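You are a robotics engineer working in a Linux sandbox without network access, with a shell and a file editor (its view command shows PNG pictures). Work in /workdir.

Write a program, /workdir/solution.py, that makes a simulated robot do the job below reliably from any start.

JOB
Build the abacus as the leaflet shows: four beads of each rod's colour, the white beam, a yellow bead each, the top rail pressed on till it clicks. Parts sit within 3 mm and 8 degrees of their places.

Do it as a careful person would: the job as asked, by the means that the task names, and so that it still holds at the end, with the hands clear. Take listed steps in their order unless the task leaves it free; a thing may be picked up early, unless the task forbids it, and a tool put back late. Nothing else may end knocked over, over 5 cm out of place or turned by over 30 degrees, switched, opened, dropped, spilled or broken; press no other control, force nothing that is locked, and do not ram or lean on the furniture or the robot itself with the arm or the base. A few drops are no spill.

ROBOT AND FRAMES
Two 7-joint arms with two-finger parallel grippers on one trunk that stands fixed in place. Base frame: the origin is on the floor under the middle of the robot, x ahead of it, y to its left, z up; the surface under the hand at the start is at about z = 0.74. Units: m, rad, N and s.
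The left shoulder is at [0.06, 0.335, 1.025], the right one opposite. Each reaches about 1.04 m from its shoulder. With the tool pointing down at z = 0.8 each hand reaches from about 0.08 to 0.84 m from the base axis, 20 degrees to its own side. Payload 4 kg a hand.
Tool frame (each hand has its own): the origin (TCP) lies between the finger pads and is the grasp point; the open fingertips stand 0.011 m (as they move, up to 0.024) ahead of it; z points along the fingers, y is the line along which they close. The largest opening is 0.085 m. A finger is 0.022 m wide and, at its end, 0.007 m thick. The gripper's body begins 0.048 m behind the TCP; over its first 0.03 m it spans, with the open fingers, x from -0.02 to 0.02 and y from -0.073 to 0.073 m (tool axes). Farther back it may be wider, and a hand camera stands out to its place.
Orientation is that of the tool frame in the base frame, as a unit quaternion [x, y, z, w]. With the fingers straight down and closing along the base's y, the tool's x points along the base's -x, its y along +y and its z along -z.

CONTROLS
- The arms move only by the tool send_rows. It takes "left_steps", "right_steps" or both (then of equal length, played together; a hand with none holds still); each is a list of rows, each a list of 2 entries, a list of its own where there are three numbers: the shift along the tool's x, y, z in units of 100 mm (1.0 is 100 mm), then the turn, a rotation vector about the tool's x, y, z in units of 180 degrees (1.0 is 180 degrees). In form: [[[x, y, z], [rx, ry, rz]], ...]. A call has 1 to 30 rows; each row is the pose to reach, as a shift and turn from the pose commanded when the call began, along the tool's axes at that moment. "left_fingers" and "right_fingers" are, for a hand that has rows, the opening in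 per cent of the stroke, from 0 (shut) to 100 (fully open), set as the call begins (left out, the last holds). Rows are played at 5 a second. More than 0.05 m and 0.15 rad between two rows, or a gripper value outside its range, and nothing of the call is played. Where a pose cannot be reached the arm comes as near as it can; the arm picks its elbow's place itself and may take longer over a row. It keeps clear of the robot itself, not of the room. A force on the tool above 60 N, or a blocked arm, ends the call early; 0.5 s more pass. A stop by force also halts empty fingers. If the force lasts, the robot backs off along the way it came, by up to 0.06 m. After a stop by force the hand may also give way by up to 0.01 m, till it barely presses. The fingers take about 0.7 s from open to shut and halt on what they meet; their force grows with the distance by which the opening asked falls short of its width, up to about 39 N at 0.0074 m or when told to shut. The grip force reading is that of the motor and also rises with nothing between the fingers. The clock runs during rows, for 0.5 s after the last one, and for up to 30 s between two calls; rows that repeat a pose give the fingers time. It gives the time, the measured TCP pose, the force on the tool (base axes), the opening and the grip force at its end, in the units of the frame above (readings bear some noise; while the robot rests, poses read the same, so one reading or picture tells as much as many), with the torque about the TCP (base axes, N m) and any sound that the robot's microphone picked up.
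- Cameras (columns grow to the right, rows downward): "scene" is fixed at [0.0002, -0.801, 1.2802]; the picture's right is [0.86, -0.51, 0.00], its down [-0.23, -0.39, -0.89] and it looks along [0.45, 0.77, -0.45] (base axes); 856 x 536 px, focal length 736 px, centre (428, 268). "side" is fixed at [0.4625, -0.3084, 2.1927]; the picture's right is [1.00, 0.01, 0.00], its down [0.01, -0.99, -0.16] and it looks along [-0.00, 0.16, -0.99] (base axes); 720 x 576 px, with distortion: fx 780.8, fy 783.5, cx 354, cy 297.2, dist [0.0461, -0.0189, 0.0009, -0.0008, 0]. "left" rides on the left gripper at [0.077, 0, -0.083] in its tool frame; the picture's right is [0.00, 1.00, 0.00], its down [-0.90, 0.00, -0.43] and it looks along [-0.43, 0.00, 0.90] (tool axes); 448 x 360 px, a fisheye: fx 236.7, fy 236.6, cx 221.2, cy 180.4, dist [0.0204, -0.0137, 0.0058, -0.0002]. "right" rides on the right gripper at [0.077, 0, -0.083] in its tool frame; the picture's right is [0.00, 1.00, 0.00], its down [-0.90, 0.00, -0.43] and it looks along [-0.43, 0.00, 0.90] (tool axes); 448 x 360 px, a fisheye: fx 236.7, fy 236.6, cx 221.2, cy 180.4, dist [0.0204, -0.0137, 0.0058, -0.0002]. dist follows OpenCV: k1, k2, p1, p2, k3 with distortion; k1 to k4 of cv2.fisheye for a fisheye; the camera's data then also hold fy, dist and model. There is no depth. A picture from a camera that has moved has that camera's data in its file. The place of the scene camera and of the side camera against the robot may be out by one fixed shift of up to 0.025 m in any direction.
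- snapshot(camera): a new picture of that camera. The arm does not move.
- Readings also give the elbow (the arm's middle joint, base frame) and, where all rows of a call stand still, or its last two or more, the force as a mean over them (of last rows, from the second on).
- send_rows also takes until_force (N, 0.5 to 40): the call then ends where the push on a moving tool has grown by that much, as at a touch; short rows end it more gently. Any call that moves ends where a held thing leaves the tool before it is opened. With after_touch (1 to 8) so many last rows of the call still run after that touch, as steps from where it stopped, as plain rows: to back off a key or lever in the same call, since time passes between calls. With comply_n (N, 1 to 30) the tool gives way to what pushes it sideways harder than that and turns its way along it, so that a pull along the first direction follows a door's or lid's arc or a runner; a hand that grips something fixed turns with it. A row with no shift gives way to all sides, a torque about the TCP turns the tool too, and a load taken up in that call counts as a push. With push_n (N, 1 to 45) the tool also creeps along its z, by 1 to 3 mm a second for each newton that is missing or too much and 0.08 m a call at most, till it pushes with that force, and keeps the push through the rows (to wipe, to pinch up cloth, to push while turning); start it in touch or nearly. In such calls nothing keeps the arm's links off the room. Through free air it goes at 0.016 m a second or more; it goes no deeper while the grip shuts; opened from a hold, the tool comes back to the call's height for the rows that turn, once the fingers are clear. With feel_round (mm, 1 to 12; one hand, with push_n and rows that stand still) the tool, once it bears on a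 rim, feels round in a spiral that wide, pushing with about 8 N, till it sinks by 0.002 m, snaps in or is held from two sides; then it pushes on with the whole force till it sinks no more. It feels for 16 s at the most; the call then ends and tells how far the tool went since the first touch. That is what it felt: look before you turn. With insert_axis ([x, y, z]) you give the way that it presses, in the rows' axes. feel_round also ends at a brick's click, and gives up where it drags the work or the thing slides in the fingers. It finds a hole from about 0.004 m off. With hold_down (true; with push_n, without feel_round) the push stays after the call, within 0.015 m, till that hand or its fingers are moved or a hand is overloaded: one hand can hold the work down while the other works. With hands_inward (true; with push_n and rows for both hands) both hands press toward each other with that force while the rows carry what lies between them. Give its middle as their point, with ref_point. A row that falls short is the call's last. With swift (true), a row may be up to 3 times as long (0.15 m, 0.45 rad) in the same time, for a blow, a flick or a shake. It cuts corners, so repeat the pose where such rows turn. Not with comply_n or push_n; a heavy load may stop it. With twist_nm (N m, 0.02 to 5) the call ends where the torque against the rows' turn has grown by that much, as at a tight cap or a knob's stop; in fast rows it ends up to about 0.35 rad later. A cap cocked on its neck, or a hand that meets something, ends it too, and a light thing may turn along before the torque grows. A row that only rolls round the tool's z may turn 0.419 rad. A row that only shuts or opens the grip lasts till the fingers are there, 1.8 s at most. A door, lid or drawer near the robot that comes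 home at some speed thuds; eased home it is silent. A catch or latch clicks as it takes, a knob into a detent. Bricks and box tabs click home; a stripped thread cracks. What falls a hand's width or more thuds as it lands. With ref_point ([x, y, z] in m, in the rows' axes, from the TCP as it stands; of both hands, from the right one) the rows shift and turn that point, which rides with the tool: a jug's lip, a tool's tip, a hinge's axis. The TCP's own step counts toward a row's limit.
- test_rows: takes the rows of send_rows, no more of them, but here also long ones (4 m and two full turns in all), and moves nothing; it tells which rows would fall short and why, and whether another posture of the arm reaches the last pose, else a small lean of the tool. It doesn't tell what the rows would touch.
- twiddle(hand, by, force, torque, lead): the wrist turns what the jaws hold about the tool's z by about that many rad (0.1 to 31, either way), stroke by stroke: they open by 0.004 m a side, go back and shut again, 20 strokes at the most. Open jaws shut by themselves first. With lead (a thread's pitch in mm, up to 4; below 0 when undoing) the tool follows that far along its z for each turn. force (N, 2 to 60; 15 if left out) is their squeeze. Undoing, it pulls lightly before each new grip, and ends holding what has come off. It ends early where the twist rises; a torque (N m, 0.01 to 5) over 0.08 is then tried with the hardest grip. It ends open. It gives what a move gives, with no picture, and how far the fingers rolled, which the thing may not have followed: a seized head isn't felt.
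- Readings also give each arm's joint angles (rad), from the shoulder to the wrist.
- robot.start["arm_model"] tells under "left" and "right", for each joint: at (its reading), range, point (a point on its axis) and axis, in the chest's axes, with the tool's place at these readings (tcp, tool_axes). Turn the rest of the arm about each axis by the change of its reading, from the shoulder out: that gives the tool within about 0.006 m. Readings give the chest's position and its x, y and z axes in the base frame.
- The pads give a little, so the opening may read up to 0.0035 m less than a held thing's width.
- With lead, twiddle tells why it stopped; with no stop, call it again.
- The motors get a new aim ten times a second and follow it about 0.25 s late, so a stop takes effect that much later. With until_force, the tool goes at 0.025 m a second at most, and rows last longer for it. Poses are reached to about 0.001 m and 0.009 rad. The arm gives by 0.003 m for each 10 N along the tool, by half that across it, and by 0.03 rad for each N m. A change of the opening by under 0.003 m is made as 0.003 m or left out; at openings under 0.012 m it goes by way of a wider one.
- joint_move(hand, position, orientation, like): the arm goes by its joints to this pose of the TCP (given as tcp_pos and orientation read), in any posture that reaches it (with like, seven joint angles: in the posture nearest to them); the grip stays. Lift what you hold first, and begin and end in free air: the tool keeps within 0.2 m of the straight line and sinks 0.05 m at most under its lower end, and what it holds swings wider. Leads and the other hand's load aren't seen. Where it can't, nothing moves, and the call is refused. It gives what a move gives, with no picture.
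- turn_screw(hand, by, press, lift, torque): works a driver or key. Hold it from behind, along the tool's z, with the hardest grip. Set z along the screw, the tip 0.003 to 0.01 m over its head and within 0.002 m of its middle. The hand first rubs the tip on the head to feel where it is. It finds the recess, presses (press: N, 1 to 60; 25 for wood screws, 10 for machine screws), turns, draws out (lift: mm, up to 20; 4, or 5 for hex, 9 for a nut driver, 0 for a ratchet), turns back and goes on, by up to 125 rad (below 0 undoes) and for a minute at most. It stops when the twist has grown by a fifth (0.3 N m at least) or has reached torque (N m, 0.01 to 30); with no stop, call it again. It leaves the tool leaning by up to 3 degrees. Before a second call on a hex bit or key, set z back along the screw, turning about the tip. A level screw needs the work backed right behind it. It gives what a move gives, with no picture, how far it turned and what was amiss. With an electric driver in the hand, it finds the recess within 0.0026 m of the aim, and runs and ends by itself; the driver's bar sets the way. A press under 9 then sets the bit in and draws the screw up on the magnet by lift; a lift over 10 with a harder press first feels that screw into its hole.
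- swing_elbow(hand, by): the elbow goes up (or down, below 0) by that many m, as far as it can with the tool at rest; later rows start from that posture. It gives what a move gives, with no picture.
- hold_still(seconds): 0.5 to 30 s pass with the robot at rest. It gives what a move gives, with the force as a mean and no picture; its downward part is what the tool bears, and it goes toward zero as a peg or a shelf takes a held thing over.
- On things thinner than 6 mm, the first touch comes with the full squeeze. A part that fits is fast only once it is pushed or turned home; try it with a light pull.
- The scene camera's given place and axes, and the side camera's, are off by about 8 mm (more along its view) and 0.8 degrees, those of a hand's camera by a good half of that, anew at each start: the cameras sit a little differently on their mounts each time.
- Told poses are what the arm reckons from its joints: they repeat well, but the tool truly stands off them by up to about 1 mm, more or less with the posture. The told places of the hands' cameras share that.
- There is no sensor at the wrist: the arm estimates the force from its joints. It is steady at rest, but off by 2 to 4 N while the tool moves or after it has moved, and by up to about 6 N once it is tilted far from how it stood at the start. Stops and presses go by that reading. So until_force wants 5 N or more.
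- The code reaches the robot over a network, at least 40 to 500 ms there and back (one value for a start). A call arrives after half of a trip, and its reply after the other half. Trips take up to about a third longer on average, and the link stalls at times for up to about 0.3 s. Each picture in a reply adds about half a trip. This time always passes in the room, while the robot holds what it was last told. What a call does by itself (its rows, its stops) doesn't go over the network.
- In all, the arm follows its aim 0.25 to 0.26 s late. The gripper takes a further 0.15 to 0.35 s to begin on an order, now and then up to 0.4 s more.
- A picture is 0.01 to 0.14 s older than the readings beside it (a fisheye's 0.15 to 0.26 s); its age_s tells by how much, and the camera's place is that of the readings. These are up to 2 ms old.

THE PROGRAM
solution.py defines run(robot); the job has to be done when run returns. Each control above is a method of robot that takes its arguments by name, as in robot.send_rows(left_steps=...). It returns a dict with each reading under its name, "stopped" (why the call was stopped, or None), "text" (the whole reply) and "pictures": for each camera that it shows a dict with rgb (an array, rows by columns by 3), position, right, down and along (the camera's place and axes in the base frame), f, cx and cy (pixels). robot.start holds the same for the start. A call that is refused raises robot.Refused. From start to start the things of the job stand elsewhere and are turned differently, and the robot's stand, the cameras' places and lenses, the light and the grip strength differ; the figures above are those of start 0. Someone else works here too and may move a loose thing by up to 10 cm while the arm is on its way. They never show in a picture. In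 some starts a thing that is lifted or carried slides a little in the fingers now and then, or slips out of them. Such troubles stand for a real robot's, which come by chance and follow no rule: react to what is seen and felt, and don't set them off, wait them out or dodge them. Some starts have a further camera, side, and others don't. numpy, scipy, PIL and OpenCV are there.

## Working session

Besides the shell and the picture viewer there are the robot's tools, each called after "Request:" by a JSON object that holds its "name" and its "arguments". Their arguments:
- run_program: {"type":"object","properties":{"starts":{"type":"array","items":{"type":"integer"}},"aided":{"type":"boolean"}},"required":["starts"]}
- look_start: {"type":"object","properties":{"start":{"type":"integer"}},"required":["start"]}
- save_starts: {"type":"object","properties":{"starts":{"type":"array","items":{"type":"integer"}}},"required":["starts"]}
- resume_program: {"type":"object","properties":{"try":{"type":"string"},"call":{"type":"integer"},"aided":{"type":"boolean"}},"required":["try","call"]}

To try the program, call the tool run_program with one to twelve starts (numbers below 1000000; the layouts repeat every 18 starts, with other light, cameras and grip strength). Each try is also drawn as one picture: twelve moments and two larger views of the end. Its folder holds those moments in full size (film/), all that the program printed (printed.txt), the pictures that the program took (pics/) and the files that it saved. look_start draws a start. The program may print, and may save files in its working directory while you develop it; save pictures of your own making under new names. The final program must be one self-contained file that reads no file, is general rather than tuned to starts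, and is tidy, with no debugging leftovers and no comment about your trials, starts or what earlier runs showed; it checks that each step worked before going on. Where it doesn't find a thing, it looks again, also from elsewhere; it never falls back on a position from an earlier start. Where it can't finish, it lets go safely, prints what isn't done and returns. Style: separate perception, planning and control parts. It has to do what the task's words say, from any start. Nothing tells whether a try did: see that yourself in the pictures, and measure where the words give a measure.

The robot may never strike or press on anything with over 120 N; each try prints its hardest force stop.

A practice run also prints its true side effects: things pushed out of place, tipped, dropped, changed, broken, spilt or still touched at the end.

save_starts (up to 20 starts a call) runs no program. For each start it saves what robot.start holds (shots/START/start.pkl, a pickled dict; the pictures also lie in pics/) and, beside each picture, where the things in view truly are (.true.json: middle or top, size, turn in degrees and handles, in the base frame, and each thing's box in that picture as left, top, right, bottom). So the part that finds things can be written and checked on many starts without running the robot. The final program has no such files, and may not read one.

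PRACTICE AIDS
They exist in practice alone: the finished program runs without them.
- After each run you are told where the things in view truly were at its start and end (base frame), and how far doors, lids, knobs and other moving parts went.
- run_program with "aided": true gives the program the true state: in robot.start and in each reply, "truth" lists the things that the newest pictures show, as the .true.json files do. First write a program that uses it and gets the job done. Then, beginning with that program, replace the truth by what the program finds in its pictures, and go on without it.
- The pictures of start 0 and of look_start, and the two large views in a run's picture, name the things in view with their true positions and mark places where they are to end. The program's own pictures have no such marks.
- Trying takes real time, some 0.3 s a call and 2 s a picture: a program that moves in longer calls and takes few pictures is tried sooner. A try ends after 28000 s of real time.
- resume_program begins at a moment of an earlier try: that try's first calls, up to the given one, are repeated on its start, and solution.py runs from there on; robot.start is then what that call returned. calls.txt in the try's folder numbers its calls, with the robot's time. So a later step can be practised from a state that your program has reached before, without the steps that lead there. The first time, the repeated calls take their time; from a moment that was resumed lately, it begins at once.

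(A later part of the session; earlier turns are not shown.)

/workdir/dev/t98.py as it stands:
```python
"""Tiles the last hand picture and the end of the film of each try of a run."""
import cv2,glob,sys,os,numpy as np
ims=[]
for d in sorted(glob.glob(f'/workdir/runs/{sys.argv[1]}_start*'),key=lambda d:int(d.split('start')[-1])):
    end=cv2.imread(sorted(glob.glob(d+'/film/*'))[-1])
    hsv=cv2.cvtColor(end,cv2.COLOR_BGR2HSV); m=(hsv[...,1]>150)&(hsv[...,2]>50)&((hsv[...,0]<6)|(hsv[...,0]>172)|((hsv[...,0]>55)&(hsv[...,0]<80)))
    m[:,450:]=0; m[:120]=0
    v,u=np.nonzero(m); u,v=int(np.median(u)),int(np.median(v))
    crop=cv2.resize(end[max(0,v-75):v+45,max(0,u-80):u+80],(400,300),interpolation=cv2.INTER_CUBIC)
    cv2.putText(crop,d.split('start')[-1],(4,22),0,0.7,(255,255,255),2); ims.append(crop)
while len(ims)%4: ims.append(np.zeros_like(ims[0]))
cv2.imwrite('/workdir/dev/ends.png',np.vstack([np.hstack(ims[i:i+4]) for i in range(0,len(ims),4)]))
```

View /workdir/dev/ends.png

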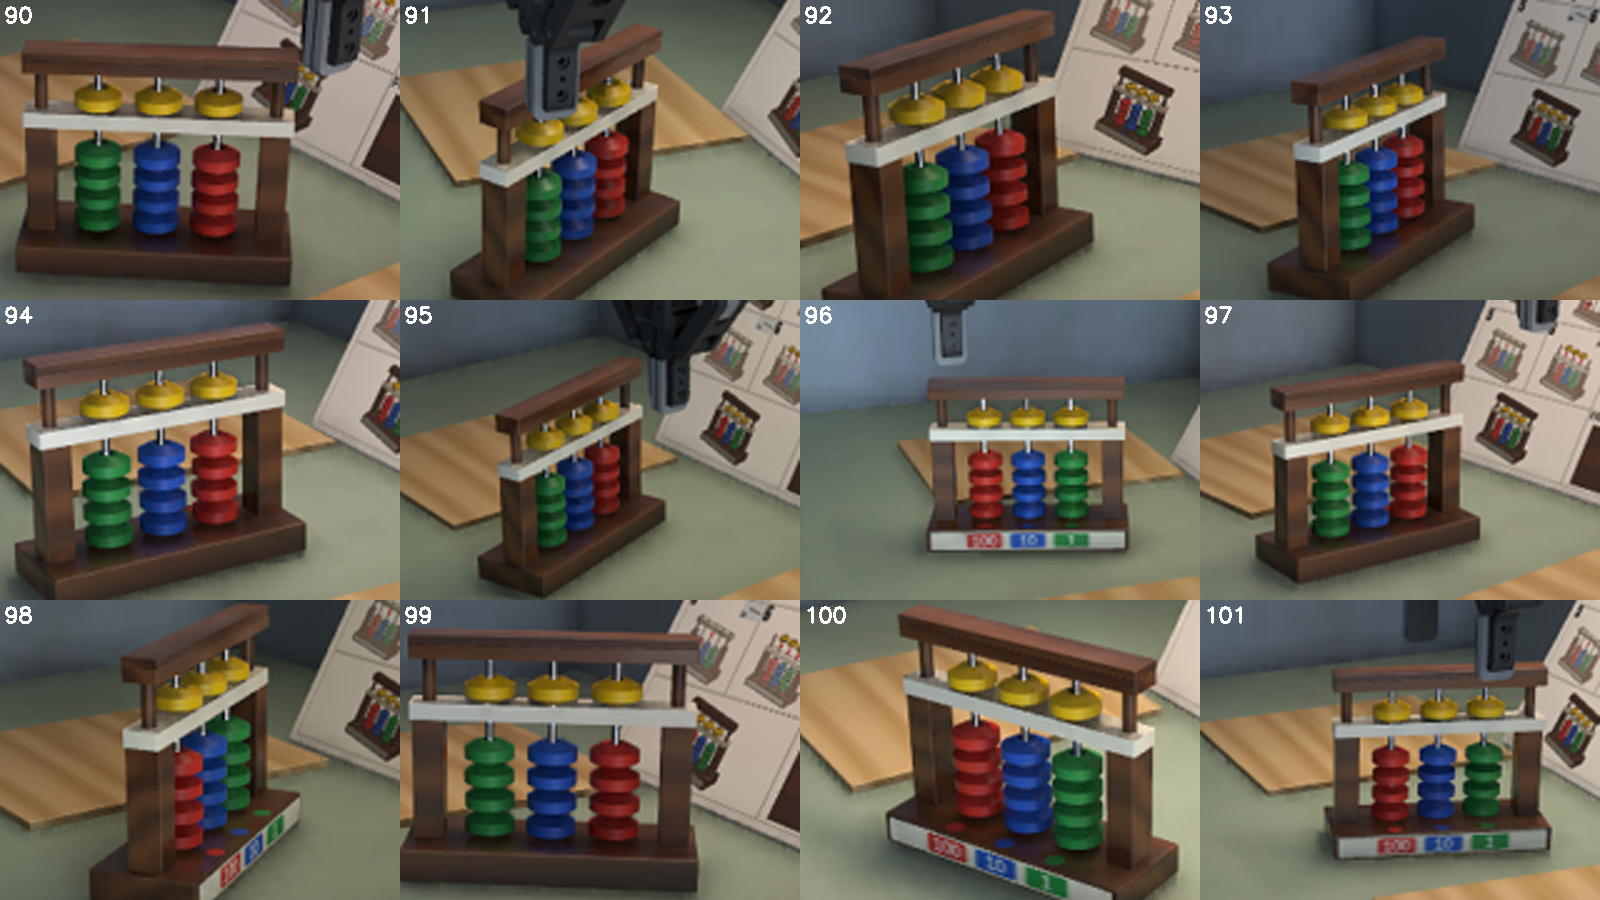

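Request:
{"name": "run_program", "arguments": {"starts": [102,103,104,105,106,107,1008,2017,3026,4035,5044,6053]}}

```text
start 102: the program ran to its end; ended at 690 s after 319 calls; force stops 0; side effects: none; picture: runs/035_start102/film.png
truly, at the start (base frame, m): abacus base middle [0.53, -0.077, 0.824], turned 165.0 degrees; red bead middle [0.756, 0.321, 0.757], turned -35.0 degrees; red bead middle [0.635, 0.341, 0.757], turned 56.0 degrees; red bead middle [0.587, 0.14, 0.757], turned -64.0 degrees; red bead middle [0.585, -0.222, 0.757], turned -90.0 degrees; yellow bead middle [0.571, 0.265, 0.757], turned -11.0 degrees; blue bead middle [0.696, 0.174, 0.757], turned 16.0 degrees; blue bead middle [0.648, 0.105, 0.752], turned 90.0 degrees; blue bead middle [0.502, 0.351, 0.757], turned 0.0 degrees; blue bead middle [0.506, -0.265, 0.757], turned -136.0 degrees; yellow bead middle [0.384, 0.156, 0.749], turned -109.0 degrees; green bead middle [0.582, -0.295, 0.757], turned -90.0 degrees; green bead middle [0.481, 0.146, 0.757], turned 176.0 degrees; green bead middle [0.604, -0.446, 0.749], turned 20.0 degrees; green bead middle [0.331, -0.241, 0.749], turned 161.0 degrees; yellow bead middle [0.419, -0.227, 0.749], turned 76.0 degrees
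truly, at the end (base frame, m): abacus base middle [0.53, -0.077, 0.824], turned 165.0 degrees; red bead middle [0.573, -0.088, 0.829], turned -37.0 degrees; red bead middle [0.573, -0.089, 0.793], turned 36.0 degrees; red bead middle [0.573, -0.088, 0.811], turned -60.0 degrees; red bead middle [0.573, -0.089, 0.775], turned -106.0 degrees; yellow bead middle [0.53, -0.076, 0.875], turned -26.0 degrees; blue bead middle [0.529, -0.077, 0.811], turned 18.0 degrees; blue bead middle [0.53, -0.076, 0.829], turned 166.0 degrees; blue bead middle [0.529, -0.077, 0.793], turned -15.0 degrees; blue bead middle [0.529, -0.077, 0.775], turned -148.0 degrees; yellow bead middle [0.486, -0.065, 0.875], turned -110.0 degrees; green bead middle [0.486, -0.064, 0.775], turned -115.0 degrees; green bead middle [0.486, -0.065, 0.793], turned 157.0 degrees; green bead middle [0.486, -0.065, 0.811], turned 99.0 degrees; green bead middle [0.486, -0.065, 0.829], turned 145.0 degrees; yellow bead middle [0.573, -0.089, 0.875], turned 76.0 degrees
The abacus is built.

start 103: the program ran to its end; ended at 763 s after 315 calls; force stops 0; side effects: none; picture: runs/035_start103/film.png
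truly, at the start (base frame, m): abacus base middle [0.652, 0.079, 0.824], turned 69.0 degrees; red bead middle [0.602, 0.322, 0.757], turned 71.0 degrees; red bead middle [0.627, 0.391, 0.757], turned -21.0 degrees; red bead middle [0.741, 0.337, 0.757], turned -169.0 degrees; red bead middle [0.585, -0.122, 0.757], turned -90.0 degrees; yellow bead middle [0.622, 0.458, 0.757], turned -179.0 degrees; blue bead middle [0.745, 0.417, 0.757], turned -149.0 degrees; blue bead middle [0.736, 0.23, 0.757], turned -161.0 degrees; blue bead middle [0.365, 0.348, 0.749], turned -15.0 degrees; blue bead middle [0.344, -0.173, 0.749], turned 158.0 degrees; yellow bead middle [0.499, 0.254, 0.757], turned 10.0 degrees; green bead middle [0.582, -0.195, 0.757], turned -90.0 degrees; green bead middle [0.419, 0.264, 0.749], turned 129.0 degrees; green bead middle [0.584, -0.281, 0.757], turned -90.0 degrees; green bead middle [0.46, -0.118, 0.753], turned 41.0 degrees; yellow bead middle [0.487, -0.294, 0.757], turned 158.0 degrees
truly, at the end (base frame, m): abacus base middle [0.652, 0.079, 0.824], turned 69.0 degrees; red bead middle [0.637, 0.037, 0.775], turned 39.0 degrees; red bead middle [0.637, 0.037, 0.811], turned -74.0 degrees; red bead middle [0.637, 0.037, 0.793], turned 163.0 degrees; red bead middle [0.637, 0.038, 0.829], turned -22.0 degrees; yellow bead middle [0.652, 0.08, 0.875], turned 145.0 degrees; blue bead middle [0.652, 0.079, 0.775], turned 118.0 degrees; blue bead middle [0.652, 0.079, 0.793], turned 177.0 degrees; blue bead middle [0.652, 0.079, 0.811], turned 69.0 degrees; blue bead middle [0.652, 0.079, 0.829], turned 18.0 degrees; yellow bead middle [0.637, 0.038, 0.875], turned -87.0 degrees; green bead middle [0.668, 0.122, 0.811], turned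 -20.0 degrees; green bead middle [0.668, 0.122, 0.775], turned -101.0 degrees; green bead middle [0.668, 0.122, 0.829], turned -80.0 degrees; green bead middle [0.668, 0.122, 0.793], turned -73.0 degrees; yellow bead middle [0.668, 0.122, 0.875], turned -73.0 degrees
The abacus is built.

start 104: the program ran to its end; ended at 672 s after 319 calls; force stops 0; side effects: none; picture: runs/035_start104/film.png
truly, at the start (base frame, m): abacus base middle [0.595, -0.027, 0.824], turned -24.0 degrees; red bead middle [0.778, 0.136, 0.757], turned 148.0 degrees; red bead middle [0.638, 0.343, 0.757], turned 160.0 degrees; red bead middle [0.723, 0.374, 0.753], turned -128.0 degrees; red bead middle [0.65, -0.166, 0.753], turned -149.0 degrees; yellow bead middle [0.761, 0.294, 0.757], turned -74.0 degrees; blue bead middle [0.695, 0.155, 0.757], turned -6.0 degrees; blue bead middle [0.6, 0.095, 0.749], turned -4.0 degrees; blue bead middle [0.432, 0.128, 0.749], turned -41.0 degrees; blue bead middle [0.374, -0.351, 0.749], turned 49.0 degrees; yellow bead middle [0.475, 0.211, 0.749], turned 66.0 degrees; green bead middle [0.632, -0.314, 0.757], turned -21.0 degrees; green bead middle [0.544, 0.336, 0.757], turned -55.0 degrees; green bead middle [0.632, -0.422, 0.757], turned 135.0 degrees; green bead middle [0.467, -0.287, 0.749], turned 105.0 degrees; yellow bead middle [0.572, -0.316, 0.757], turned -5.0 degrees
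truly, at the end (base frame, m): abacus base middle [0.595, -0.027, 0.824], turned -24.0 degrees; red bead middle [0.554, -0.008, 0.793], turned 157.0 degrees; red bead middle [0.554, -0.008, 0.775], turned -165.0 degrees; red bead middle [0.554, -0.008, 0.811], turned 115.0 degrees; red bead middle [0.554, -0.008, 0.829], turned -93.0 degrees; yellow bead middle [0.637, -0.045, 0.875], turned -98.0 degrees; blue bead middle [0.596, -0.026, 0.775], turned -33.0 degrees; blue bead middle [0.596, -0.026, 0.811], turned -106.0 degrees; blue bead middle [0.596, -0.026, 0.793], turned -26.0 degrees; blue bead middle [0.596, -0.026, 0.829], turned 19.0 degrees; yellow bead middle [0.554, -0.009, 0.875], turned 41.0 degrees; green bead middle [0.637, -0.045, 0.793], turned -6.0 degrees; green bead middle [0.636, -0.045, 0.829], turned -77.0 degrees; green bead middle [0.636, -0.045, 0.775], turned 142.0 degrees; green bead middle [0.636, -0.044, 0.811], turned 111.0 degrees; yellow bead middle [0.595, -0.027, 0.875], turned -29.0 degrees
The abacus is built.

start 105: the program ran to its end; ended at 767 s after 320 calls; force stops 0; side effects: none; picture: runs/035_start105/film.png
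truly, at the start (base frame, m): abacus base middle [0.54, 0.071, 0.824], turned 54.0 degrees; red bead middle [0.762, 0.445, 0.757], turned 132.0 degrees; red bead middle [0.611, 0.419, 0.757], turned 164.0 degrees; red bead middle [0.614, 0.223, 0.757], turned 54.0 degrees; red bead middle [0.712, -0.126, 0.757], turned 178.0 degrees; yellow bead middle [0.67, 0.445, 0.757], turned 30.0 degrees; blue bead middle [0.681, 0.321, 0.757], turned -22.0 degrees; blue bead middle [0.605, 0.345, 0.757], turned -90.0 degrees; blue bead middle [0.403, 0.347, 0.749], turned -152.0 degrees; blue bead middle [0.408, -0.122, 0.749], turned -57.0 degrees; yellow bead middle [0.539, 0.493, 0.749], turned 180.0 degrees; green bead middle [0.791, -0.199, 0.749], turned -22.0 degrees; green bead middle [0.316, 0.379, 0.749], turned 69.0 degrees; green bead middle [0.598, -0.337, 0.752], turned 85.0 degrees; green bead middle [0.513, -0.196, 0.757], turned -102.0 degrees; yellow bead middle [0.495, -0.289, 0.757], turned -40.0 degrees
truly, at the end (base frame, m): abacus base middle [0.54, 0.071, 0.824], turned 54.0 degrees; red bead middle [0.514, 0.034, 0.829], turned 126.0 degrees; red bead middle [0.513, 0.035, 0.793], turned -156.0 degrees; red bead middle [0.513, 0.035, 0.811], turned 69.0 degrees; red bead middle [0.513, 0.035, 0.775], turned -85.0 degrees; yellow bead middle [0.541, 0.071, 0.875], turned 69.0 degrees; blue bead middle [0.54, 0.07, 0.793], turned -24.0 degrees; blue bead middle [0.54, 0.071, 0.775], turned -95.0 degrees; blue bead middle [0.54, 0.071, 0.829], turned -112.0 degrees; blue bead middle [0.54, 0.07, 0.811], turned 1.0 degrees; yellow bead middle [0.567, 0.107, 0.875], turned 144.0 degrees; green bead middle [0.567, 0.107, 0.829], turned 31.0 degrees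; green bead middle [0.567, 0.107, 0.811], turned 121.0 degrees; green bead middle [0.567, 0.107, 0.793], turned -165.0 degrees; green bead middle [0.567, 0.107, 0.775], turned -40.0 degrees; yellow bead middle [0.513, 0.034, 0.875], turned -31.0 degrees
The abacus is built.

start 106: the program ran to its end; ended at 810 s after 328 calls; force stops 0; side effects: none; picture: runs/035_start106/film.png
truly, at the start (base frame, m): abacus base middle [0.546, -0.101, 0.824], turned 31.0 degrees; red bead middle [0.72, 0.324, 0.753], turned -77.0 degrees; red bead middle [0.588, 0.287, 0.757], turned -141.0 degrees; red bead middle [0.573, 0.053, 0.752], turned -84.0 degrees; red bead middle [0.6, -0.268, 0.757], turned 24.0 degrees; yellow bead middle [0.654, 0.281, 0.757], turned 114.0 degrees; blue bead middle [0.705, 0.211, 0.757], turned -29.0 degrees; blue bead middle [0.767, 0.219, 0.757], turned -14.0 degrees; blue bead middle [0.355, 0.301, 0.749], turned 116.0 degrees; blue bead middle [0.533, -0.262, 0.757], turned 13.0 degrees; yellow bead middle [0.541, 0.162, 0.757], turned -48.0 degrees; green bead middle [0.725, -0.406, 0.757], turned -26.0 degrees; green bead middle [0.381, 0.195, 0.749], turned 55.0 degrees; green bead middle [0.584, -0.431, 0.757], turned -90.0 degrees; green bead middle [0.354, -0.344, 0.749], turned -124.0 degrees; yellow bead middle [0.505, -0.473, 0.757], turned -102.0 degrees
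truly, at the end (base frame, m): abacus base middle [0.546, -0.101, 0.824], turned 31.0 degrees; red bead middle [0.508, -0.124, 0.829], turned -151.0 degrees; red bead middle [0.508, -0.124, 0.793], turned -125.0 degrees; red bead middle [0.508, -0.124, 0.811], turned -125.0 degrees; red bead middle [0.508, -0.124, 0.775], turned 54.0 degrees; yellow bead middle [0.547, -0.101, 0.875], turned 145.0 degrees; blue bead middle [0.546, -0.101, 0.793], turned 2.0 degrees; blue bead middle [0.546, -0.101, 0.811], turned -30.0 degrees; blue bead middle [0.546, -0.101, 0.829], turned -22.0 degrees; blue bead middle [0.546, -0.101, 0.775], turned 42.0 degrees; yellow bead middle [0.584, -0.078, 0.875], turned -48.0 degrees; green bead middle [0.585, -0.078, 0.775], turned 11.0 degrees; green bead middle [0.585, -0.078, 0.811], turned 92.0 degrees; green bead middle [0.585, -0.078, 0.793], turned -90.0 degrees; green bead middle [0.585, -0.077, 0.829], turned -83.0 degrees; yellow bead middle [0.508, -0.124, 0.875], turned -101.0 degrees
The abacus is built.

start 107: the program ran to its end; ended at 703 s after 317 calls; force stops 0; side effects: none; picture: runs/035_start107/film.png
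truly, at the start (base frame, m): abacus base middle [0.585, 0.027, 0.824], turned -5.0 degrees; red bead middle [0.563, 0.354, 0.757], turned 156.0 degrees; red bead middle [0.635, 0.362, 0.757], turned -42.0 degrees; red bead middle [0.59, 0.2, 0.757], turned -86.0 degrees; red bead middle [0.602, -0.158, 0.757], turned 116.0 degrees; yellow bead middle [0.741, 0.404, 0.757], turned 29.0 degrees; blue bead middle [0.642, 0.274, 0.757], turned 177.0 degrees; blue bead middle [0.575, 0.278, 0.757], turned -3.0 degrees; blue bead middle [0.369, 0.324, 0.749], turned -157.0 degrees; blue bead middle [0.485, -0.225, 0.757], turned -67.0 degrees; yellow bead middle [0.428, 0.298, 0.749], turned 25.0 degrees; green bead middle [0.587, -0.229, 0.757], turned -10.0 degrees; green bead middle [0.406, 0.188, 0.749], turned 77.0 degrees; green bead middle [0.584, -0.348, 0.757], turned -22.0 degrees; green bead middle [0.511, -0.167, 0.757], turned -90.0 degrees; yellow bead middle [0.374, -0.186, 0.749], turned -155.0 degrees
truly, at the end (base frame, m): abacus base middle [0.585, 0.027, 0.824], turned -5.0 degrees; red bead middle [0.54, 0.031, 0.793], turned 168.0 degrees; red bead middle [0.541, 0.031, 0.811], turned -44.0 degrees; red bead middle [0.54, 0.031, 0.829], turned -89.0 degrees; red bead middle [0.54, 0.031, 0.775], turned 104.0 degrees; yellow bead middle [0.541, 0.032, 0.875], turned 24.0 degrees; blue bead middle [0.585, 0.028, 0.775], turned 171.0 degrees; blue bead middle [0.585, 0.028, 0.793], turned -12.0 degrees; blue bead middle [0.585, 0.028, 0.829], turned -133.0 degrees; blue bead middle [0.585, 0.027, 0.811], turned -89.0 degrees; yellow bead middle [0.586, 0.027, 0.875], turned 20.0 degrees; green bead middle [0.63, 0.023, 0.811], turned -11.0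 degrees; green bead middle [0.63, 0.024, 0.775], turned 82.0 degrees; green bead middle [0.63, 0.024, 0.793], turned -23.0 degrees; green bead middle [0.63, 0.023, 0.829], turned -95.0 degrees; yellow bead middle [0.63, 0.024, 0.875], turned -161.0 degrees
The abacus is built.

start 1008: the program ran to its end; ended at 676 s after 320 calls; force stops 0; side effects: none; picture: runs/035_start1008/film.png
truly, at the start (base frame, m): abacus base middle [0.559, -0.051, 0.824], turned 140.0 degrees; red bead middle [0.713, 0.164, 0.757], turned -18.0 degrees; red bead middle [0.755, 0.323, 0.757], turned 122.0 degrees; red bead middle [0.645, 0.195, 0.757], turned 174.0 degrees; red bead middle [0.57, -0.189, 0.757], turned 75.0 degrees; yellow bead middle [0.648, 0.357, 0.757], turned -90.0 degrees; blue bead middle [0.659, 0.262, 0.757], turned -15.0 degrees; blue bead middle [0.576, 0.164, 0.757], turned -146.0 degrees; blue bead middle [0.316, 0.163, 0.749], turned -53.0 degrees; blue bead middle [0.486, -0.188, 0.757], turned 1.0 degrees; yellow bead middle [0.546, 0.317, 0.757], turned -90.0 degrees; green bead middle [0.582, -0.295, 0.757], turned -90.0 degrees; green bead middle [0.51, 0.185, 0.757], turned 14.0 degrees; green bead middle [0.584, -0.432, 0.754], turned -100.0 degrees; green bead middle [0.373, -0.267, 0.749], turned -116.0 degrees; yellow bead middle [0.309, -0.236, 0.749], turned -106.0 degrees
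truly, at the end (base frame, m): abacus base middle [0.56, -0.052, 0.824], turned 140.0 degrees; red bead middle [0.594, -0.081, 0.811], turned -22.0 degrees; red bead middle [0.594, -0.081, 0.793], turned 76.0 degrees; red bead middle [0.594, -0.081, 0.829], turned 174.0 degrees; red bead middle [0.594, -0.08, 0.775], turned 33.0 degrees; yellow bead middle [0.56, -0.051, 0.875], turned -87.0 degrees; blue bead middle [0.56, -0.052, 0.793], turned -62.0 degrees; blue bead middle [0.56, -0.052, 0.811], turned -131.0 degrees; blue bead middle [0.56, -0.052, 0.829], turned -90.0 degrees; blue bead middle [0.56, -0.052, 0.775], turned -19.0 degrees; yellow bead middle [0.594, -0.08, 0.875], turned -130.0 degrees; green bead middle [0.525, -0.022, 0.793], turned 106.0 degrees; green bead middle [0.525, -0.023, 0.775], turned -28.0 degrees; green bead middle [0.525, -0.022, 0.829], turned -31.0 degrees; green bead middle [0.525, -0.023, 0.811], turned -136.0 degrees; yellow bead middle [0.525, -0.022, 0.875], turned -162.0 degrees
The abacus is built.

start 2017: the program ran to its end; ended at 788 s after 341 calls; force stops 0; side effects: none; picture: runs/035_start2017/film.png
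truly, at the start (base frame, m): abacus base middle [0.57, -0.036, 0.824], turned -148.0 degrees; red bead middle [0.674, 0.157, 0.757], turned 1.0 degrees; red bead middle [0.805, 0.219, 0.757], turned 81.0 degrees; red bead middle [0.811, 0.289, 0.757], turned 55.0 degrees; red bead middle [0.615, -0.186, 0.757], turned 90.0 degrees; yellow bead middle [0.786, 0.374, 0.753], turned -12.0 degrees; blue bead middle [0.628, 0.258, 0.757], turned 162.0 degrees; blue bead middle [0.788, 0.12, 0.757], turned -77.0 degrees; blue bead middle [0.417, 0.207, 0.749], turned 100.0 degrees; blue bead middle [0.565, -0.413, 0.757], turned 140.0 degrees; yellow bead middle [0.529, 0.338, 0.757], turned 71.0 degrees; green bead middle [0.613, -0.268, 0.757], turned 145.0 degrees; green bead middle [0.531, 0.164, 0.757], turned 36.0 degrees; green bead middle [0.643, -0.436, 0.752], turned -123.0 degrees; green bead middle [0.482, -0.255, 0.749], turned 74.0 degrees; yellow bead middle [0.451, -0.393, 0.749], turned 42.0 degrees
truly, at the end (base frame, m): abacus base middle [0.57, -0.036, 0.824], turned -148.0 degrees; red bead middle [0.608, -0.011, 0.793], turned 36.0 degrees; red bead middle [0.609, -0.012, 0.829], turned 98.0 degrees; red bead middle [0.609, -0.012, 0.811], turned 71.0 degrees; red bead middle [0.609, -0.011, 0.775], turned 116.0 degrees; yellow bead middle [0.532, -0.06, 0.875], turned -58.0 degrees; blue bead middle [0.57, -0.036, 0.793], turned -170.0 degrees; blue bead middle [0.57, -0.036, 0.829], turned -63.0 degrees; blue bead middle [0.57, -0.036, 0.811], turned 94.0 degrees; blue bead middle [0.57, -0.036, 0.775], turned 177.0 degrees; yellow bead middle [0.57, -0.035, 0.875], turned 103.0 degrees; green bead middle [0.533, -0.059, 0.793], turned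 152.0 degrees; green bead middle [0.532, -0.059, 0.811], turned 61.0 degrees; green bead middle [0.533, -0.059, 0.829], turned 3.0 degrees; green bead middle [0.533, -0.059, 0.775], turned 16.0 degrees; yellow bead middle [0.608, -0.012, 0.875], turned 45.0 degrees
green bead 1: it does not show between the fingers.
The abacus is built.

start 3026: the program ran to its end; ended at 812 s after 373 calls; force stops 0; side effects: none; picture: runs/035_start3026/film.png
truly, at the start (base frame, m): abacus base middle [0.608, 0.019, 0.824], turned -167.0 degrees; red bead middle [0.76, 0.27, 0.757], turned -160.0 degrees; red bead middle [0.869, 0.354, 0.757], turned -103.0 degrees; red bead middle [0.7, 0.167, 0.757], turned -139.0 degrees; red bead middle [0.697, -0.129, 0.757], turned -154.0 degrees; yellow bead middle [0.748, 0.406, 0.757], turned 145.0 degrees; blue bead middle [0.847, 0.271, 0.757], turned 47.0 degrees; blue bead middle [0.688, 0.273, 0.757], turned 150.0 degrees; blue bead middle [0.618, 0.187, 0.757], turned -18.0 degrees; blue bead middle [0.611, -0.21, 0.757], turned 170.0 degrees; yellow bead middle [0.514, 0.206, 0.749], turned -30.0 degrees; green bead middle [0.686, -0.204, 0.757], turned 67.0 degrees; green bead middle [0.546, 0.284, 0.749], turned 51.0 degrees; green bead middle [0.696, -0.359, 0.757], turned 75.0 degrees; green bead middle [0.491, -0.314, 0.749], turned 121.0 degrees; yellow bead middle [0.532, -0.191, 0.749], turned -87.0 degrees
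truly, at the end (base frame, m): abacus base middle [0.609, 0.019, 0.824], turned -167.0 degrees; red bead middle [0.653, 0.029, 0.793], turned -152.0 degrees; red bead middle [0.653, 0.028, 0.829], turned -88.0 degrees; red bead middle [0.652, 0.029, 0.775], turned -70.0 degrees; red bead middle [0.653, 0.029, 0.811], turned -146.0 degrees; yellow bead middle [0.652, 0.029, 0.875], turned -143.0 degrees; blue bead middle [0.609, 0.018, 0.829], turned 80.0 degrees; blue bead middle [0.609, 0.018, 0.775], turned 147.0 degrees; blue bead middle [0.609, 0.019, 0.793], turned -37.0 degrees; blue bead middle [0.609, 0.019, 0.811], turned -140.0 degrees; yellow bead middle [0.565, 0.008, 0.875], turned -23.0 degrees; green bead middle [0.565, 0.009, 0.793], turned 64.0 degrees; green bead middle [0.565, 0.009, 0.829], turned 65.0 degrees; green bead middle [0.565, 0.009, 0.775], turned 87.0 degrees; green bead middle [0.565, 0.009, 0.811], turned 119.0 degrees; yellow bead middle [0.609, 0.018, 0.875], turned -75.0 degrees
yellow bead on the red rod: it slipped out of the left hand.
top rail: it slipped out of the right hand.
The abacus is built.

start 4035: the program ran to its end; ended at 709 s after 323 calls; force stops 0; side effects: none; picture: runs/035_start4035/film.png
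truly, at the start (base frame, m): abacus base middle [0.556, -0.005, 0.824], turned -161.0 degrees; red bead middle [0.796, 0.25, 0.757], turned -112.0 degrees; red bead middle [0.768, 0.103, 0.752], turned -60.0 degrees; red bead middle [0.83, 0.317, 0.753], turned -120.0 degrees; red bead middle [0.622, -0.208, 0.757], turned -67.0 degrees; yellow bead middle [0.687, 0.132, 0.757], turned 134.0 degrees; blue bead middle [0.706, 0.243, 0.757], turned -11.0 degrees; blue bead middle [0.765, 0.182, 0.757], turned -123.0 degrees; blue bead middle [0.386, 0.203, 0.749], turned 53.0 degrees; blue bead middle [0.606, -0.444, 0.749], turned -70.0 degrees; yellow bead middle [0.533, 0.31, 0.757], turned -149.0 degrees; green bead middle [0.816, -0.292, 0.752], turned 100.0 degrees; green bead middle [0.554, 0.248, 0.757], turned 101.0 degrees; green bead middle [0.673, -0.263, 0.757], turned 98.0 degrees; green bead middle [0.475, -0.434, 0.749], turned 73.0 degrees; yellow bead middle [0.51, -0.239, 0.757], turned 155.0 degrees
truly, at the end (base frame, m): abacus base middle [0.556, -0.005, 0.824], turned -161.0 degrees; red bead middle [0.599, 0.009, 0.793], turned -98.0 degrees; red bead middle [0.598, 0.01, 0.811], turned 10.0 degrees; red bead middle [0.598, 0.01, 0.829], turned -113.0 degrees; red bead middle [0.599, 0.009, 0.775], turned -49.0 degrees; yellow bead middle [0.514, -0.02, 0.875], turned 137.0 degrees; blue bead middle [0.556, -0.005, 0.775], turned -6.0 degrees; blue bead middle [0.556, -0.005, 0.811], turned -121.0 degrees; blue bead middle [0.555, -0.005, 0.793], turned 54.0 degrees; blue bead middle [0.556, -0.005, 0.829], turned 40.0 degrees; yellow bead middle [0.556, -0.004, 0.875], turned -130.0 degrees; green bead middle [0.513, -0.019, 0.829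], turned 100.0 degrees; green bead middle [0.513, -0.019, 0.793], turned 118.0 degrees; green bead middle [0.513, -0.019, 0.811], turned 161.0 degrees; green bead middle [0.514, -0.019, 0.775], turned 76.0 degrees; yellow bead middle [0.598, 0.009, 0.875], turned 159.0 degrees
The abacus is built.

start 5044: the program ran to its end; ended at 767 s after 329 calls; force stops 0; side effects: none; picture: runs/035_start5044/film.png
truly, at the start (base frame, m): abacus base middle [0.561, -0.047, 0.824], turned -178.0 degrees; red bead middle [0.731, 0.106, 0.753], turned -109.0 degrees; red bead middle [0.792, 0.273, 0.757], turned 15.0 degrees; red bead middle [0.651, 0.273, 0.757], turned -11.0 degrees; red bead middle [0.596, -0.166, 0.753], turned -106.0 degrees; yellow bead middle [0.633, 0.334, 0.757], turned 140.0 degrees; blue bead middle [0.666, 0.12, 0.757], turned -19.0 degrees; blue bead middle [0.779, 0.377, 0.752], turned -71.0 degrees; blue bead middle [0.568, 0.312, 0.757], turned -76.0 degrees; blue bead middle [0.447, -0.193, 0.749], turned -126.0 degrees; yellow bead middle [0.401, 0.279, 0.749], turned 21.0 degrees; green bead middle [0.632, -0.295, 0.757], turned -90.0 degrees; green bead middle [0.46, 0.197, 0.749], turned 4.0 degrees; green bead middle [0.614, -0.361, 0.757], turned -54.0 degrees; green bead middle [0.376, -0.239, 0.749], turned -93.0 degrees; yellow bead middle [0.549, -0.236, 0.757], turned -44.0 degrees
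truly, at the end (base frame, m): abacus base middle [0.561, -0.046, 0.824], turned -179.0 degrees; red bead middle [0.607, -0.045, 0.811], turned -32.0 degrees; red bead middle [0.607, -0.045, 0.793], turned 20.0 degrees; red bead middle [0.607, -0.045, 0.775], turned 73.0 degrees; red bead middle [0.606, -0.045, 0.829], turned 125.0 degrees; yellow bead middle [0.561, -0.046, 0.875], turned 142.0 degrees; blue bead middle [0.561, -0.046, 0.811], turned -18.0 degrees; blue bead middle [0.561, -0.046, 0.829], turned -117.0 degrees; blue bead middle [0.561, -0.046, 0.793], turned -64.0 degrees; blue bead middle [0.561, -0.046, 0.775], turned -105.0 degrees; yellow bead middle [0.517, -0.047, 0.875], turned 23.0 degrees; green bead middle [0.517, -0.048, 0.793], turned -93.0 degrees; green bead middle [0.517, -0.048, 0.811], turned 10.0 degrees; green bead middle [0.517, -0.048, 0.775], turned -53.0 degrees; green bead middle [0.516, -0.048, 0.829], turned -90.0 degrees; yellow bead middle [0.606, -0.045, 0.875], turned -42.0 degrees
The abacus is built.

start 6053: the program ran to its end; ended at 693 s after 326 calls; force stops 0; side effects: none; picture: runs/035_start6053/film.png
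truly, at the start (base frame, m): abacus base middle [0.595, 0.002, 0.824], turned -162.0 degrees; red bead middle [0.733, 0.21, 0.757], turned 139.0 degrees; red bead middle [0.795, 0.355, 0.757], turned 179.0 degrees; red bead middle [0.637, 0.177, 0.757], turned 147.0 degrees; red bead middle [0.655, -0.166, 0.753], turned 171.0 degrees; yellow bead middle [0.776, 0.146, 0.757], turned 57.0 degrees; blue bead middle [0.651, 0.277, 0.757], turned -33.0 degrees; blue bead middle [0.818, 0.28, 0.757], turned 53.0 degrees; blue bead middle [0.464, 0.137, 0.749], turned -110.0 degrees; blue bead middle [0.444, -0.222, 0.749], turned -138.0 degrees; yellow bead middle [0.511, 0.327, 0.753], turned 120.0 degrees; green bead middle [0.554, -0.176, 0.757], turned 113.0 degrees; green bead middle [0.536, 0.15, 0.757], turned 154.0 degrees; green bead middle [0.622, -0.355, 0.757], turned -13.0 degrees; green bead middle [0.426, -0.367, 0.749], turned 167.0 degrees; yellow bead middle [0.485, -0.331, 0.749], turned 172.0 degrees
truly, at the end (base frame, m): abacus base middle [0.595, 0.002, 0.824], turned -161.0 degrees; red bead middle [0.638, 0.016, 0.793], turned 150.0 degrees; red bead middle [0.638, 0.016, 0.811], turned -172.0 degrees; red bead middle [0.638, 0.017, 0.775], turned -103.0 degrees; red bead middle [0.638, 0.017, 0.829], turned 115.0 degrees; yellow bead middle [0.638, 0.017, 0.875], turned 76.0 degrees; blue bead middle [0.595, 0.001, 0.793], turned -3.0 degrees; blue bead middle [0.595, 0.002, 0.829], turned 71.0 degrees; blue bead middle [0.595, 0.002, 0.811], turned -117.0 degrees; blue bead middle [0.595, 0.001, 0.775], turned -151.0 degrees; yellow bead middle [0.553, -0.012, 0.875], turned 146.0 degrees; green bead middle [0.553, -0.013, 0.793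], turned 112.0 degrees; green bead middle [0.553, -0.013, 0.811], turned 175.0 degrees; green bead middle [0.553, -0.013, 0.775], turned 6.0 degrees; green bead middle [0.553, -0.013, 0.829], turned -175.0 degrees; yellow bead middle [0.596, 0.002, 0.875], turned -169.0 degrees
The abacus is built.
```

```bash
cd /workdir && python dev/t98.py 035 && md5sum solution.py runs/034_start90/solution.py runs/035_start6053/solution.py && grep -c "slipped" runs/03[45]_*/printed.txt | grep -v ":0" ; grep -l "does not show between" runs/03[45]_*/printed.txt; grep -l "The abacus is built" runs/03[45]_*/printed.txt | wc -l
```

```text
daf48e8bedc7f2e0aeba4a9a07eabfdd  solution.py
daf48e8bedc7f2e0aeba4a9a07eabfdd  runs/034_start90/solution.py
daf48e8bedc7f2e0aeba4a9a07eabfdd  runs/035_start6053/solution.py
runs/034_start101/printed.txt:4
runs/034_start92/printed.txt:1
runs/034_start93/printed.txt:1
runs/034_start96/printed.txt:2
runs/035_start3026/printed.txt:2
runs/034_start100/printed.txt
runs/034_start95/printed.txt
runs/035_start2017/printed.txt
24
```

View /workdir/dev/ends.png

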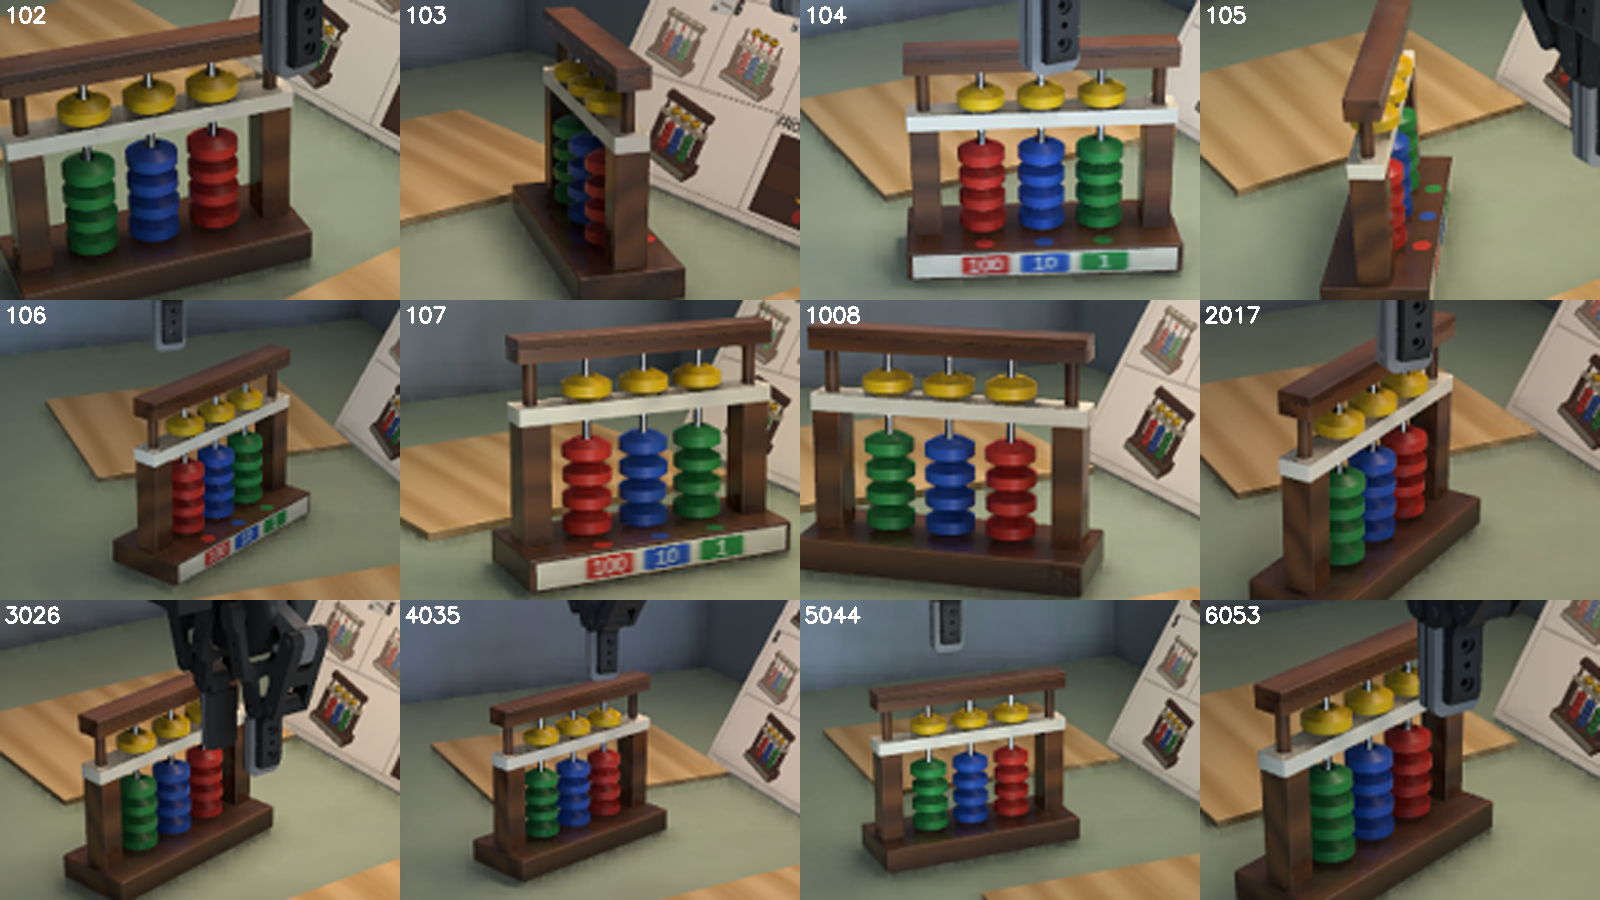

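```bash
cd /workdir && md5sum solution.py dev/final_v7.py && python -m py_compile solution.py && wc -l solution.py && grep -nE "truth|open\(|pickle|imwrite|\.save\(" solution.py; ls runs | tail -3
```

```text
daf48e8bedc7f2e0aeba4a9a07eabfdd  solution.py
daf48e8bedc7f2e0aeba4a9a07eabfdd  dev/final_v7.py
2121 solution.py
035_start4035
035_start5044
035_start6053
```

View /workdir/dev/ends.png

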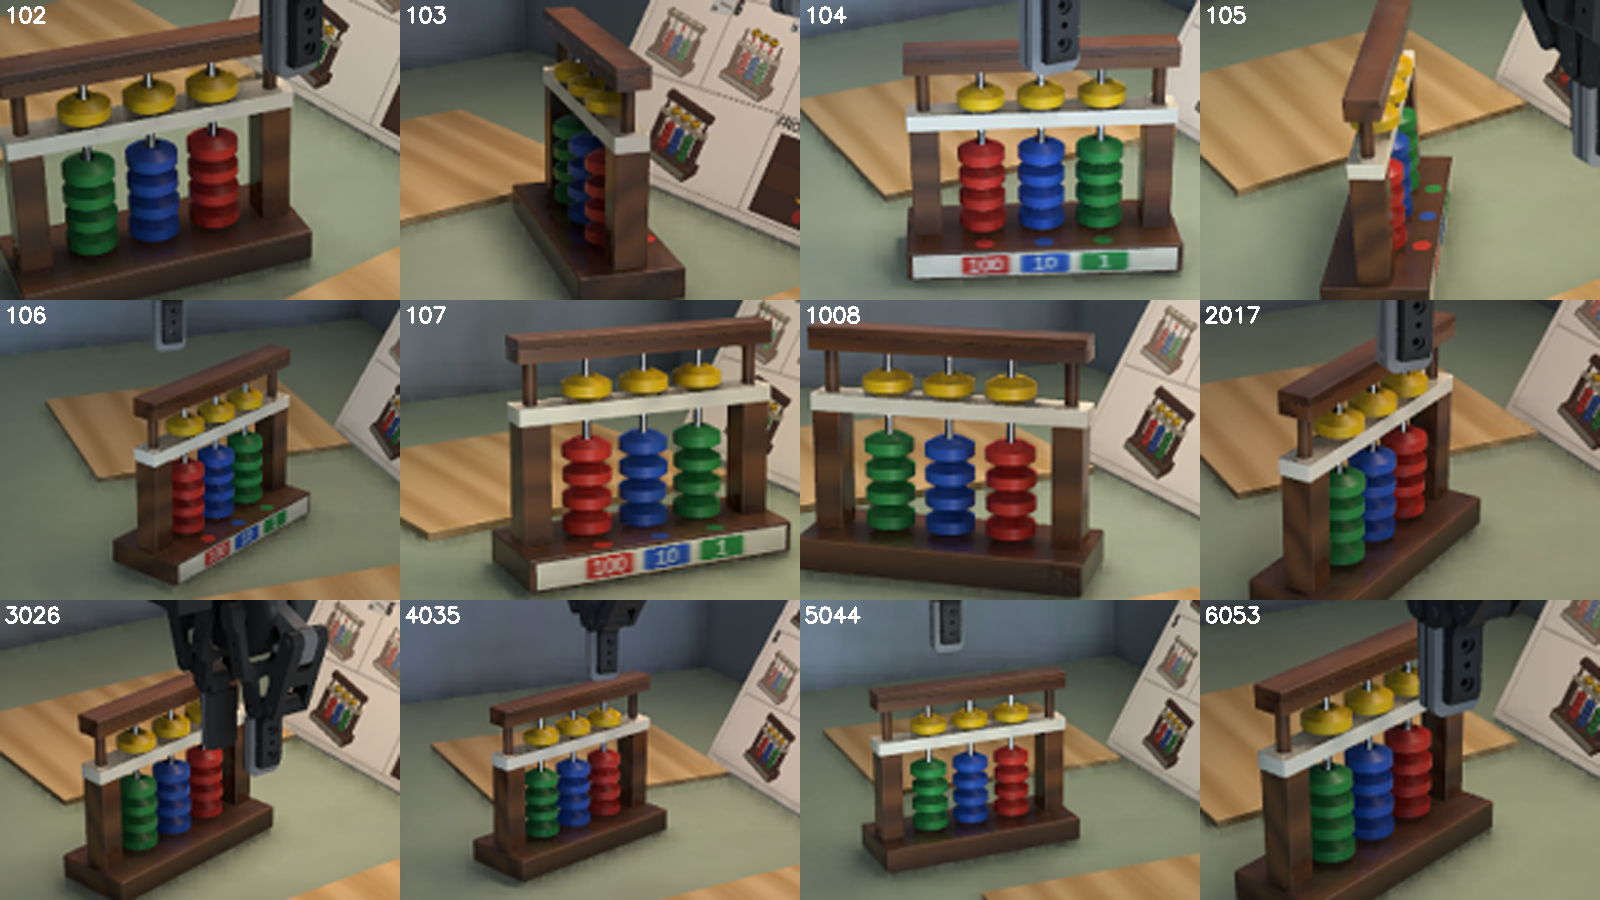

